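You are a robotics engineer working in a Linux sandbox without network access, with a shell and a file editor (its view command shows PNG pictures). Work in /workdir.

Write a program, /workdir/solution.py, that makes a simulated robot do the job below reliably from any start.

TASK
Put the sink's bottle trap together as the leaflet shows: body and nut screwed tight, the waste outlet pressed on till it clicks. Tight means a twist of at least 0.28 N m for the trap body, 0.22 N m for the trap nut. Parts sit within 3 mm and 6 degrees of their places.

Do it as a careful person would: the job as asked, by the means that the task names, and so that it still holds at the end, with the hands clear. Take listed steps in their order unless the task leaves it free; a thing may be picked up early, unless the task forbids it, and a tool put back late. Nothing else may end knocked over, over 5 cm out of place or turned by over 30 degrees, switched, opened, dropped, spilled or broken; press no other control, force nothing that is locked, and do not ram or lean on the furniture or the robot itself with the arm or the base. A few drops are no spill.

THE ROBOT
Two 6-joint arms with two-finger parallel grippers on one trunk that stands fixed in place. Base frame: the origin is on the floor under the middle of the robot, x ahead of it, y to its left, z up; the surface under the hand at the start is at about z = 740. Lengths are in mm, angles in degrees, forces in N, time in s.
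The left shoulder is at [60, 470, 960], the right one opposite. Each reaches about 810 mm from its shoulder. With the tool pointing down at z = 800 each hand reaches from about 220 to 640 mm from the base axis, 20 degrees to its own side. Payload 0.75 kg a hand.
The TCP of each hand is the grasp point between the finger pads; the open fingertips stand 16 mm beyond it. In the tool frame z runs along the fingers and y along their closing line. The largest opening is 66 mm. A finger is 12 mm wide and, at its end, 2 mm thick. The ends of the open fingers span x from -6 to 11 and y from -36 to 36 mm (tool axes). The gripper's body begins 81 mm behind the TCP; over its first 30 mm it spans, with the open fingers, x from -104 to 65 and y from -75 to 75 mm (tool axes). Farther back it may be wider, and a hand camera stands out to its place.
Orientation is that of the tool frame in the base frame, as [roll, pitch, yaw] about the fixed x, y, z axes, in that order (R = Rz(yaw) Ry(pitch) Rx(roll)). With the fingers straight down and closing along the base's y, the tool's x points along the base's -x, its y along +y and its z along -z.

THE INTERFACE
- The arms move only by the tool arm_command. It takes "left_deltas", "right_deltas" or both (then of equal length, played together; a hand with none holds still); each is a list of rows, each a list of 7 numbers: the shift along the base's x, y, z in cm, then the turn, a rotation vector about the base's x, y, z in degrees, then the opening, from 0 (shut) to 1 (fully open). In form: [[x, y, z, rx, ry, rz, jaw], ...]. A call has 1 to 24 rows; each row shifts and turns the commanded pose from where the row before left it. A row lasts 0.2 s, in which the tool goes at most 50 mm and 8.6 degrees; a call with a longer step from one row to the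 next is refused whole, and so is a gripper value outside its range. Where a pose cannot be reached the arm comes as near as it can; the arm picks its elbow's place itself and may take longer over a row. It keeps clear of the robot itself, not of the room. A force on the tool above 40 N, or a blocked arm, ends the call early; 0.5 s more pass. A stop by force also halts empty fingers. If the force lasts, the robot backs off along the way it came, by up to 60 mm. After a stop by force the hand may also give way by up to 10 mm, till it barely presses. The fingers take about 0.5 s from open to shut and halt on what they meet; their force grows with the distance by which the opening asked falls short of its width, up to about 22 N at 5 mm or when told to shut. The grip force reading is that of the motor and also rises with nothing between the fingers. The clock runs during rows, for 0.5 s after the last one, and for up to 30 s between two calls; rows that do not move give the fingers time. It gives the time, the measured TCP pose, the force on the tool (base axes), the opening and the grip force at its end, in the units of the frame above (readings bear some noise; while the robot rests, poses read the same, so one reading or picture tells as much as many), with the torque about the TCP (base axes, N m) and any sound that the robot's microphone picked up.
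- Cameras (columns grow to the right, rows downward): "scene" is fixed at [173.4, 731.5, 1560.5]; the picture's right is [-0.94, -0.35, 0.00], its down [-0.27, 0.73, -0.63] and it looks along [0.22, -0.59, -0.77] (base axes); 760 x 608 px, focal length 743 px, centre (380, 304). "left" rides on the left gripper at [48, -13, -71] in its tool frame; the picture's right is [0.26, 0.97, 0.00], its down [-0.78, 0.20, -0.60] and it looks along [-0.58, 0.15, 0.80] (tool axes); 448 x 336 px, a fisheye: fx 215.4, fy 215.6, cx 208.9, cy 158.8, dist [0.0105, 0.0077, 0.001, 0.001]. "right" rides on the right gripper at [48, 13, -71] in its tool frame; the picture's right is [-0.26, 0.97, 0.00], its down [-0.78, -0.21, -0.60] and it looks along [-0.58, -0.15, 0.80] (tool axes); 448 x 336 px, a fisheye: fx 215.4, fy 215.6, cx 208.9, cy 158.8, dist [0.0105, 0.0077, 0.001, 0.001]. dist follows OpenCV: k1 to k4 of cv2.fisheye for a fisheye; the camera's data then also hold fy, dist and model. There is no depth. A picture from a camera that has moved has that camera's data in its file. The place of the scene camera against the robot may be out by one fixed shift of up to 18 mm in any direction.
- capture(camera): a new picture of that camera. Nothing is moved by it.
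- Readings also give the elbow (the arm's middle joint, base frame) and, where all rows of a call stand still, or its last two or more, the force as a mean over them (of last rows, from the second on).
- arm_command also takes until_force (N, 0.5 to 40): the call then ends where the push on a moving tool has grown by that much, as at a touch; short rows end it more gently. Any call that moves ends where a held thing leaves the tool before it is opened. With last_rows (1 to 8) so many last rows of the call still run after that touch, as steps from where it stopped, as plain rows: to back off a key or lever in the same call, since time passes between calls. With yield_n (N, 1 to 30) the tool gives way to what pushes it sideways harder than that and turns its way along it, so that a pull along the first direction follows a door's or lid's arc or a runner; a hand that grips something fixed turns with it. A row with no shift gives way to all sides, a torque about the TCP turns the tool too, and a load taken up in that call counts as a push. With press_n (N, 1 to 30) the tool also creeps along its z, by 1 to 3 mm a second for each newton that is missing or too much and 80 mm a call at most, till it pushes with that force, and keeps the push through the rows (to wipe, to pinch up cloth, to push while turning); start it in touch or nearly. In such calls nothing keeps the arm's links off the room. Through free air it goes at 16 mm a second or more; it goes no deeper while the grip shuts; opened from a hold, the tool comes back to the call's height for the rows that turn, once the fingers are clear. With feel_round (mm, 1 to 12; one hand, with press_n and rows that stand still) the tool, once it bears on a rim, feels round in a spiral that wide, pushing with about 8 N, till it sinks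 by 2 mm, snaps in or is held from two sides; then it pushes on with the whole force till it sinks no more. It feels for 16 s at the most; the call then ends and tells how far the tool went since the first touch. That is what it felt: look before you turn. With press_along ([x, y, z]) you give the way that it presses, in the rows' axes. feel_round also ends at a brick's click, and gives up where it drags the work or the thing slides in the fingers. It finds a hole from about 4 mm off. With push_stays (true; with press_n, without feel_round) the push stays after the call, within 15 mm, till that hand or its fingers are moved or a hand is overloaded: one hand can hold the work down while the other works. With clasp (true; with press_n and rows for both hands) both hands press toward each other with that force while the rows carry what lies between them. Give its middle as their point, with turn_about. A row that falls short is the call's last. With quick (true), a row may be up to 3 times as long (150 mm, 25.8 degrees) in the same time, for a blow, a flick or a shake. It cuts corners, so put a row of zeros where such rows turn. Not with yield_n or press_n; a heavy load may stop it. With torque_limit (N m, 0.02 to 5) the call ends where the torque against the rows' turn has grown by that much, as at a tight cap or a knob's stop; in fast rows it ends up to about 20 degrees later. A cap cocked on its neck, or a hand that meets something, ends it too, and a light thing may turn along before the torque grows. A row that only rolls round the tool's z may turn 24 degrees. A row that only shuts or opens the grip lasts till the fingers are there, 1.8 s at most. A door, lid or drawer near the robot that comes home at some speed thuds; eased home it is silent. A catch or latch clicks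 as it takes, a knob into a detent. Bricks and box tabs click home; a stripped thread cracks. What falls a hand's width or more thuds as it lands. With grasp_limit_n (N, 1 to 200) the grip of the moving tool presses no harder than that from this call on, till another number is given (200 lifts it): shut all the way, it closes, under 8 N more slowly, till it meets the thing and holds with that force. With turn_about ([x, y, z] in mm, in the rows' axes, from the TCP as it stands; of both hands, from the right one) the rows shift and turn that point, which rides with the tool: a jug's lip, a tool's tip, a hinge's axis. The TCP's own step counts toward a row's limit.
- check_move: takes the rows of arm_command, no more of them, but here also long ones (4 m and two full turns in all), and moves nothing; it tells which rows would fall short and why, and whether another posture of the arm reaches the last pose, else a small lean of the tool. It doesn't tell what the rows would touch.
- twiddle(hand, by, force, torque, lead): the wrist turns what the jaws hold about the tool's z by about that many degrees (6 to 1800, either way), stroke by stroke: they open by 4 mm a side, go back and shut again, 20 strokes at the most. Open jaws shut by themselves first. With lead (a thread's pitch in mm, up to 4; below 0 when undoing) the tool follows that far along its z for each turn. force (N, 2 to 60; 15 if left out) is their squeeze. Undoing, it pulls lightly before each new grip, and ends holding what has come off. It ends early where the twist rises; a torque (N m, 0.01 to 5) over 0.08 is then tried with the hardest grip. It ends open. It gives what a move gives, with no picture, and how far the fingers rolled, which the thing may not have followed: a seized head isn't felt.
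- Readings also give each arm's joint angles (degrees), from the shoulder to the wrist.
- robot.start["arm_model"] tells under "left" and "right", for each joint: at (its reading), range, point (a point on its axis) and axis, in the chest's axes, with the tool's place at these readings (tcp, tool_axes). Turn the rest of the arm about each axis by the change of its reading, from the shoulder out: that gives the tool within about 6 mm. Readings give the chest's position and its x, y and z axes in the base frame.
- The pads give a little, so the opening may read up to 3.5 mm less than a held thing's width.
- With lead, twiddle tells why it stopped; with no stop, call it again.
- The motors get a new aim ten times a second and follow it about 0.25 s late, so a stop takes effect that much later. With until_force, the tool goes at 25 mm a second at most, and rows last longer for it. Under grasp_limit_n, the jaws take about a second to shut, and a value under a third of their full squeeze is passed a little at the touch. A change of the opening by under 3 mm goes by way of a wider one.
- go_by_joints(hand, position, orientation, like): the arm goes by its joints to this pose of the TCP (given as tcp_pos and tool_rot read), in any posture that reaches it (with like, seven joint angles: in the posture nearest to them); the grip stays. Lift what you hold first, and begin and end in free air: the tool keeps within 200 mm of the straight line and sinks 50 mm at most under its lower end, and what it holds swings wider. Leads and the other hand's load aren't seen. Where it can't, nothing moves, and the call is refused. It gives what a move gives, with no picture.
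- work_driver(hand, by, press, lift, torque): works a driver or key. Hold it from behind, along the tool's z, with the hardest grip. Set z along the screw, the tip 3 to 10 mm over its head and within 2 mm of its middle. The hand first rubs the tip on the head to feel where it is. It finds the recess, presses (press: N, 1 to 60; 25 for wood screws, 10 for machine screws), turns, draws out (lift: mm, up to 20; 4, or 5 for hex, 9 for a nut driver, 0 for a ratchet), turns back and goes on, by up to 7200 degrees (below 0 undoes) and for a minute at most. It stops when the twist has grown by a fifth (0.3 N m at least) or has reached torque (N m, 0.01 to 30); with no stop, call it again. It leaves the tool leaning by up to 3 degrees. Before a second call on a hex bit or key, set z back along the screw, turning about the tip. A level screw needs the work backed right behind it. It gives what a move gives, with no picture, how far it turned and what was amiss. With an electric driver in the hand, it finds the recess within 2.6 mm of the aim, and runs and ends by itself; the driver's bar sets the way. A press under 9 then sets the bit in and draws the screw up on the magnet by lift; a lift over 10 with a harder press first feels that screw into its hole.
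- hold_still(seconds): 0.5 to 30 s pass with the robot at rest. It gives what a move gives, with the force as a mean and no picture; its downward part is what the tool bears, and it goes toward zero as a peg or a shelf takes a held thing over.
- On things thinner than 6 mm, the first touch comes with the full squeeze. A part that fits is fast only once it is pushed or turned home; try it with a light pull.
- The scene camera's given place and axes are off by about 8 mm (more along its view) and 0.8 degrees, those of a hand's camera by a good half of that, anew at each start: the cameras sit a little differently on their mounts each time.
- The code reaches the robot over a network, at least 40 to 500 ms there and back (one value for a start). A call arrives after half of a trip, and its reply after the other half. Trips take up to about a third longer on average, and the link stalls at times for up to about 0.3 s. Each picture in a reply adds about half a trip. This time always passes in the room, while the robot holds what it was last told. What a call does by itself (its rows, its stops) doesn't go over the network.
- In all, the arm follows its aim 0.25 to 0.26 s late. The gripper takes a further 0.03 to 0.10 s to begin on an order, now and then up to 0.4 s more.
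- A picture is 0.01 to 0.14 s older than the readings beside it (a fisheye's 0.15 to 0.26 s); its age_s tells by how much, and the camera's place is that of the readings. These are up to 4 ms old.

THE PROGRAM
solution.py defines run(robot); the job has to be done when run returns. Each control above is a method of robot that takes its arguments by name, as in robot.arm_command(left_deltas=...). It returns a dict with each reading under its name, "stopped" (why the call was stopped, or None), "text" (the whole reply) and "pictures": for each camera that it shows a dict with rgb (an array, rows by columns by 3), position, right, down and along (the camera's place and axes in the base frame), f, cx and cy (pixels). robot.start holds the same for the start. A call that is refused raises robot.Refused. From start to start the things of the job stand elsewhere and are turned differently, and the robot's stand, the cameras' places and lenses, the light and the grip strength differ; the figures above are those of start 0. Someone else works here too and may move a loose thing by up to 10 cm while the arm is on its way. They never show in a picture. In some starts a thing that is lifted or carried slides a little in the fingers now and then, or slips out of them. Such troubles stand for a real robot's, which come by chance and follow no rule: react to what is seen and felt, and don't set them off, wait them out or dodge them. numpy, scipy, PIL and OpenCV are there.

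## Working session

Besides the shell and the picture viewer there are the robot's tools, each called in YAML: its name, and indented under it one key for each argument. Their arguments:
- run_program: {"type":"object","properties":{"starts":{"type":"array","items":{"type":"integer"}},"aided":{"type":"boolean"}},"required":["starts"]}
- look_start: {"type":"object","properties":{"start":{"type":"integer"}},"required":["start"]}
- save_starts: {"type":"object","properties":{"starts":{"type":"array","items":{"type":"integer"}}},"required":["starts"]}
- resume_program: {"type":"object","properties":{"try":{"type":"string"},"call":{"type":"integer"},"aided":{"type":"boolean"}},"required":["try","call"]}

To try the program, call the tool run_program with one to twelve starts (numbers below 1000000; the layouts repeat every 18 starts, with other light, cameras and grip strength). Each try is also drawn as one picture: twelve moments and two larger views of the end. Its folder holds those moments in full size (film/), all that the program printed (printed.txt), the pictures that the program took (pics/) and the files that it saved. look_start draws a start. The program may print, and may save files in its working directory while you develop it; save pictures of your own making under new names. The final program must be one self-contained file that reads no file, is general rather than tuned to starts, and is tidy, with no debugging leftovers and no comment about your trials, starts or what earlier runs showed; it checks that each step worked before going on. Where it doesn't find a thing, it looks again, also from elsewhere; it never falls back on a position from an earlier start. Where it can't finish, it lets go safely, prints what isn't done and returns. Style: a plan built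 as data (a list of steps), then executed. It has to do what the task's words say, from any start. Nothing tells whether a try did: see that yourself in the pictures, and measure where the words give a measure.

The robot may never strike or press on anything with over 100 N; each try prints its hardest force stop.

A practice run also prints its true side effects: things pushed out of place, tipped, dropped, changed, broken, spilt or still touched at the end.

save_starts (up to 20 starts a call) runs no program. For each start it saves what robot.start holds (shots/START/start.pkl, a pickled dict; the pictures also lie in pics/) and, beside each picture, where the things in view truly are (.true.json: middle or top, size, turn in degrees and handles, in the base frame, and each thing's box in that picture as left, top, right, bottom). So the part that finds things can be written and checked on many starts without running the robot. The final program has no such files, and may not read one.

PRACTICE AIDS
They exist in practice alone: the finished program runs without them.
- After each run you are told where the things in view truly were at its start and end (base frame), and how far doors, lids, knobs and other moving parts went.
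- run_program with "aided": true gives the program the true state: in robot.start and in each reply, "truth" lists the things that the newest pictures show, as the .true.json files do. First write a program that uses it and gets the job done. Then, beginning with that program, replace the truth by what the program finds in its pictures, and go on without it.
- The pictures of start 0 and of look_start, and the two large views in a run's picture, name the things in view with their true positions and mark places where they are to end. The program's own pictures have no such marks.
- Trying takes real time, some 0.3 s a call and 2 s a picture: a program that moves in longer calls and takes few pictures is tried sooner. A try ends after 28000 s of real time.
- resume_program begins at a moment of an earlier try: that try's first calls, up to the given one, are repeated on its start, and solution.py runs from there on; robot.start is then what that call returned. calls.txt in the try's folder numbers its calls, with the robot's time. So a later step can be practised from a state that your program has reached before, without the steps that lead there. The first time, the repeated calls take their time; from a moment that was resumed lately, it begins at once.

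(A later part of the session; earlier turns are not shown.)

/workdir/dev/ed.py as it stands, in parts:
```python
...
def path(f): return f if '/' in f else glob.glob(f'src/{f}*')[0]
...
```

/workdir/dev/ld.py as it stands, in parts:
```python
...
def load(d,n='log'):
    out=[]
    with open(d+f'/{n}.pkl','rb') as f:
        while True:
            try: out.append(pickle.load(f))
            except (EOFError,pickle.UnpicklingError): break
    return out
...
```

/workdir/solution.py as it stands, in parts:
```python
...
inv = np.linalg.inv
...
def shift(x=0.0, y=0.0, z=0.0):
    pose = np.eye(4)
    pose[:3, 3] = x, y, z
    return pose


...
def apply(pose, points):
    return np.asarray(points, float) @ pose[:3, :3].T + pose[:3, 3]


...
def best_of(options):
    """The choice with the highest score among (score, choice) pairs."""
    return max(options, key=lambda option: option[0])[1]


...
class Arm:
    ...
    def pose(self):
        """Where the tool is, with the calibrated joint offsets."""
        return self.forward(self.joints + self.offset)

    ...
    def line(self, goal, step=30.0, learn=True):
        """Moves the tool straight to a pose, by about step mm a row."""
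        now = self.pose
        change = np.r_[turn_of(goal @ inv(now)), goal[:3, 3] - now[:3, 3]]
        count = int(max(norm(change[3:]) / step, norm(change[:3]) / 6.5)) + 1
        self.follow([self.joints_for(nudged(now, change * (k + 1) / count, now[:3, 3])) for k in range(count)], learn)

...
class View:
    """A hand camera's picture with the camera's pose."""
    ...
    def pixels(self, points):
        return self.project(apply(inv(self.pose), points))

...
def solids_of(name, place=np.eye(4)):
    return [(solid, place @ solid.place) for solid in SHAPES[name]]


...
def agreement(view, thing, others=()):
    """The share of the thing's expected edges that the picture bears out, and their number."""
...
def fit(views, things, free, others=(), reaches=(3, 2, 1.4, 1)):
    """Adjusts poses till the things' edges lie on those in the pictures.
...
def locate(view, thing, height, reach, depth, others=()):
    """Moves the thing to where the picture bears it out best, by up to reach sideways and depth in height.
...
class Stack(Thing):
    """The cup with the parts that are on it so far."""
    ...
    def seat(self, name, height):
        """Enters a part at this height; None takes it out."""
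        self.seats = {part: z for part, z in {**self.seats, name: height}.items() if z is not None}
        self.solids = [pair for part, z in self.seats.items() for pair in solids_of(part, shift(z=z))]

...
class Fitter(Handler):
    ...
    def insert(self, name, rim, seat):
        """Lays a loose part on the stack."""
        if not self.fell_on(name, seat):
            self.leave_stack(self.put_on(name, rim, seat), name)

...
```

View /workdir/runs/045_start710/film.png

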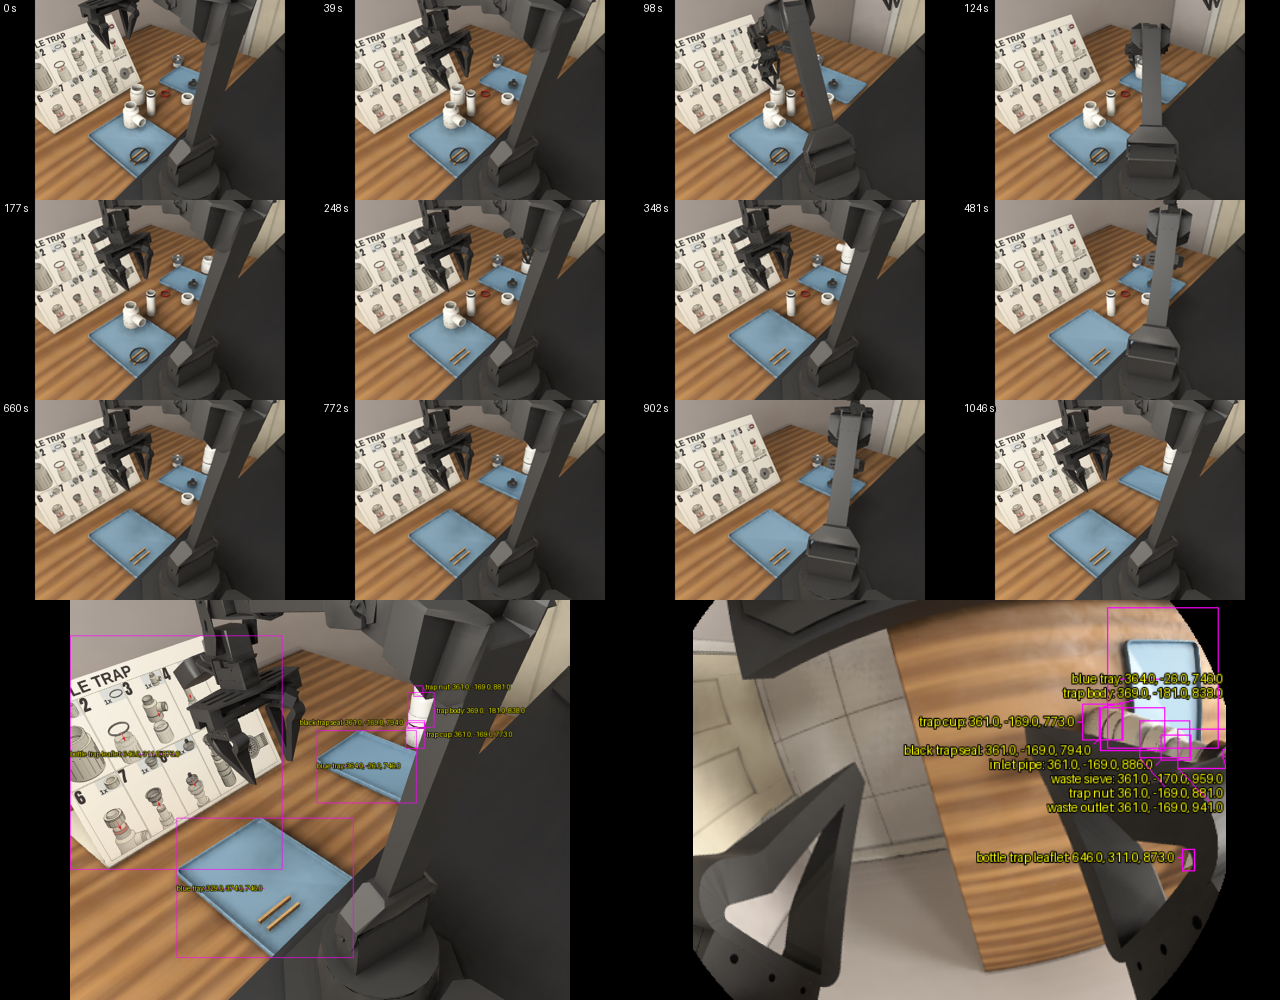

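```bash
cd /workdir && rm -f view/* && cat > /tmp/nut.py <<'E'
import sys,glob,os,json,cv2,numpy as np
sys.dont_write_bytecode=True
sys.path.insert(0,'/workdir')
from solution import *
ends={700:(341,195),702:(392,116),704:(394,78),707:(375,64),711:(367,67)}
tiles=[]
for s,xy in ends.items():
    fs=sorted(glob.glob(f'runs/045_start{s}/pics/*_right.json'),key=lambda f:int(os.path.basename(f).split('_')[0]))
    f=[f for f in fs if json.load(open(f))['along'][2]>0.1][-2]
    j=json.load(open(f)); bgr=cv2.imread(f[:-5]+'.png'); j['rgb']=bgr[...,::-1].copy()
    v=View(j); opts=[]
    for z in range(760,860,10):
        st=Stack(shift(*xy,z),None); st.seat('seal',52); st.solids+=solids_of('body',shift(z=56))[:1]
        locate(v,st,60,20,5)
        for _ in range(2): fit([v],[st],[(st,st.pose@shift(z=60),[4,4,1,5,5,5])],(),(5,4,3,2,1.4,1))
        opts.append((agreement(v,st)[0],st.pose))
    q=max(o[0] for o in opts); st.pose=best_of(opts)
    # unwrap the side that faces the camera: rows are heights on the stack
    cam=apply(inv(st.pose),v.pose[:3,3]); a0=np.arctan2(cam[1],cam[0])
    zs=np.arange(160,40,-0.2); an=a0+np.radians(np.linspace(-45,45,200))
    r=np.where(zs>112,24.5,27.5)[:,None]
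    P=np.dstack([r*np.cos(an),r*np.sin(an),zs[:,None]+0*an])
    px=v.pixels(P.reshape(-1,3)).reshape(len(zs),-1,2).astype(np.float32)
    t=cv2.remap(bgr,px[...,0],px[...,1],cv2.INTER_CUBIC); t=np.uint8(np.clip(t*(170/np.median(t)),0,255))
    for z in (129,136.5): y=int((160-z)/0.2); cv2.line(t,(0,y),(25,y),(0,0,255),1); cv2.putText(t,str(z),(28,y+4),0,0.4,(0,0,255),1)
    cv2.putText(t,f'{s}',(4,590),0,0.6,(255,0,0),2); tiles.append(t)
    print(s,os.path.basename(f),'fit %.2f'%q)
cv2.imwrite('view/n.png',np.hstack(tiles))
E
timeout 500 python3 /tmp/nut.py 2>&1 | tail -8
```

```text
  t=cv2.remap(bgr,px[...,0],px[...,1],cv2.INTER_CUBIC); t=np.uint8(np.clip(t*(170/np.median(t)),0,255))
/tmp/nut.py:24: RuntimeWarning: invalid value encountered in cast
  t=cv2.remap(bgr,px[...,0],px[...,1],cv2.INTER_CUBIC); t=np.uint8(np.clip(t*(170/np.median(t)),0,255))
700 499_right.json fit 0.63
702 582_right.json fit 0.74
704 499_right.json fit 0.64
707 475_right.json fit 0.74
711 482_right.json fit 0.48
```

```bash
cd /workdir && sed -i 's/v.pixels(P.reshape(-1,3))/v.pixels(apply(st.pose,P.reshape(-1,3)))/' /tmp/nut.py && timeout 500 python3 /tmp/nut.py 2>&1 | tail -8
```

```text
700 499_right.json fit 0.63
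702 582_right.json fit 0.74
704 499_right.json fit 0.64
707 475_right.json fit 0.74
711 482_right.json fit 0.48
```

View /workdir/view/n.png

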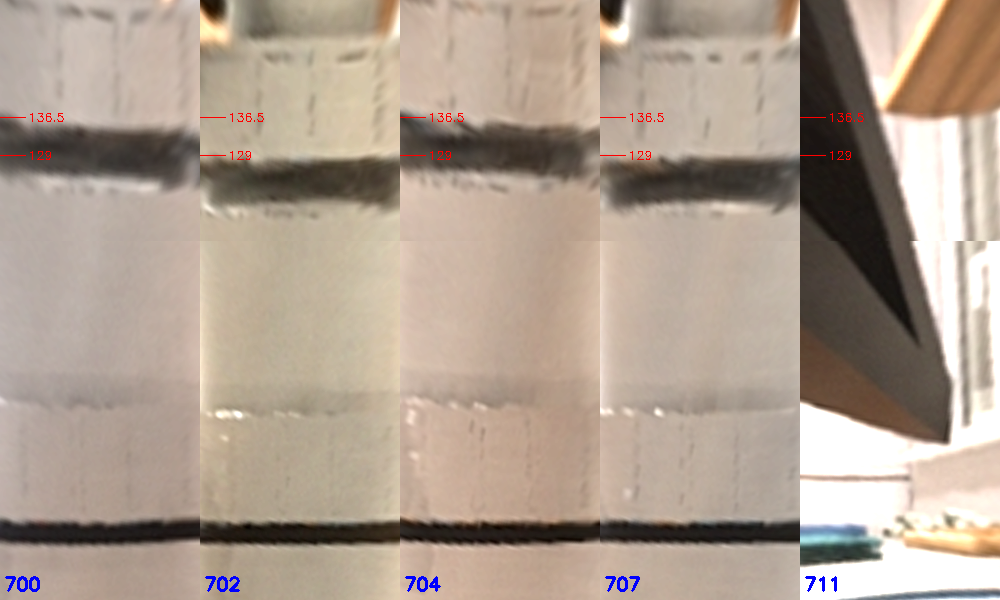

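```bash
cd /workdir && cmp solution.py runs/045_start711/solution.py && echo "solution.py is the tested file"
```

```text
solution.py is the tested file
```

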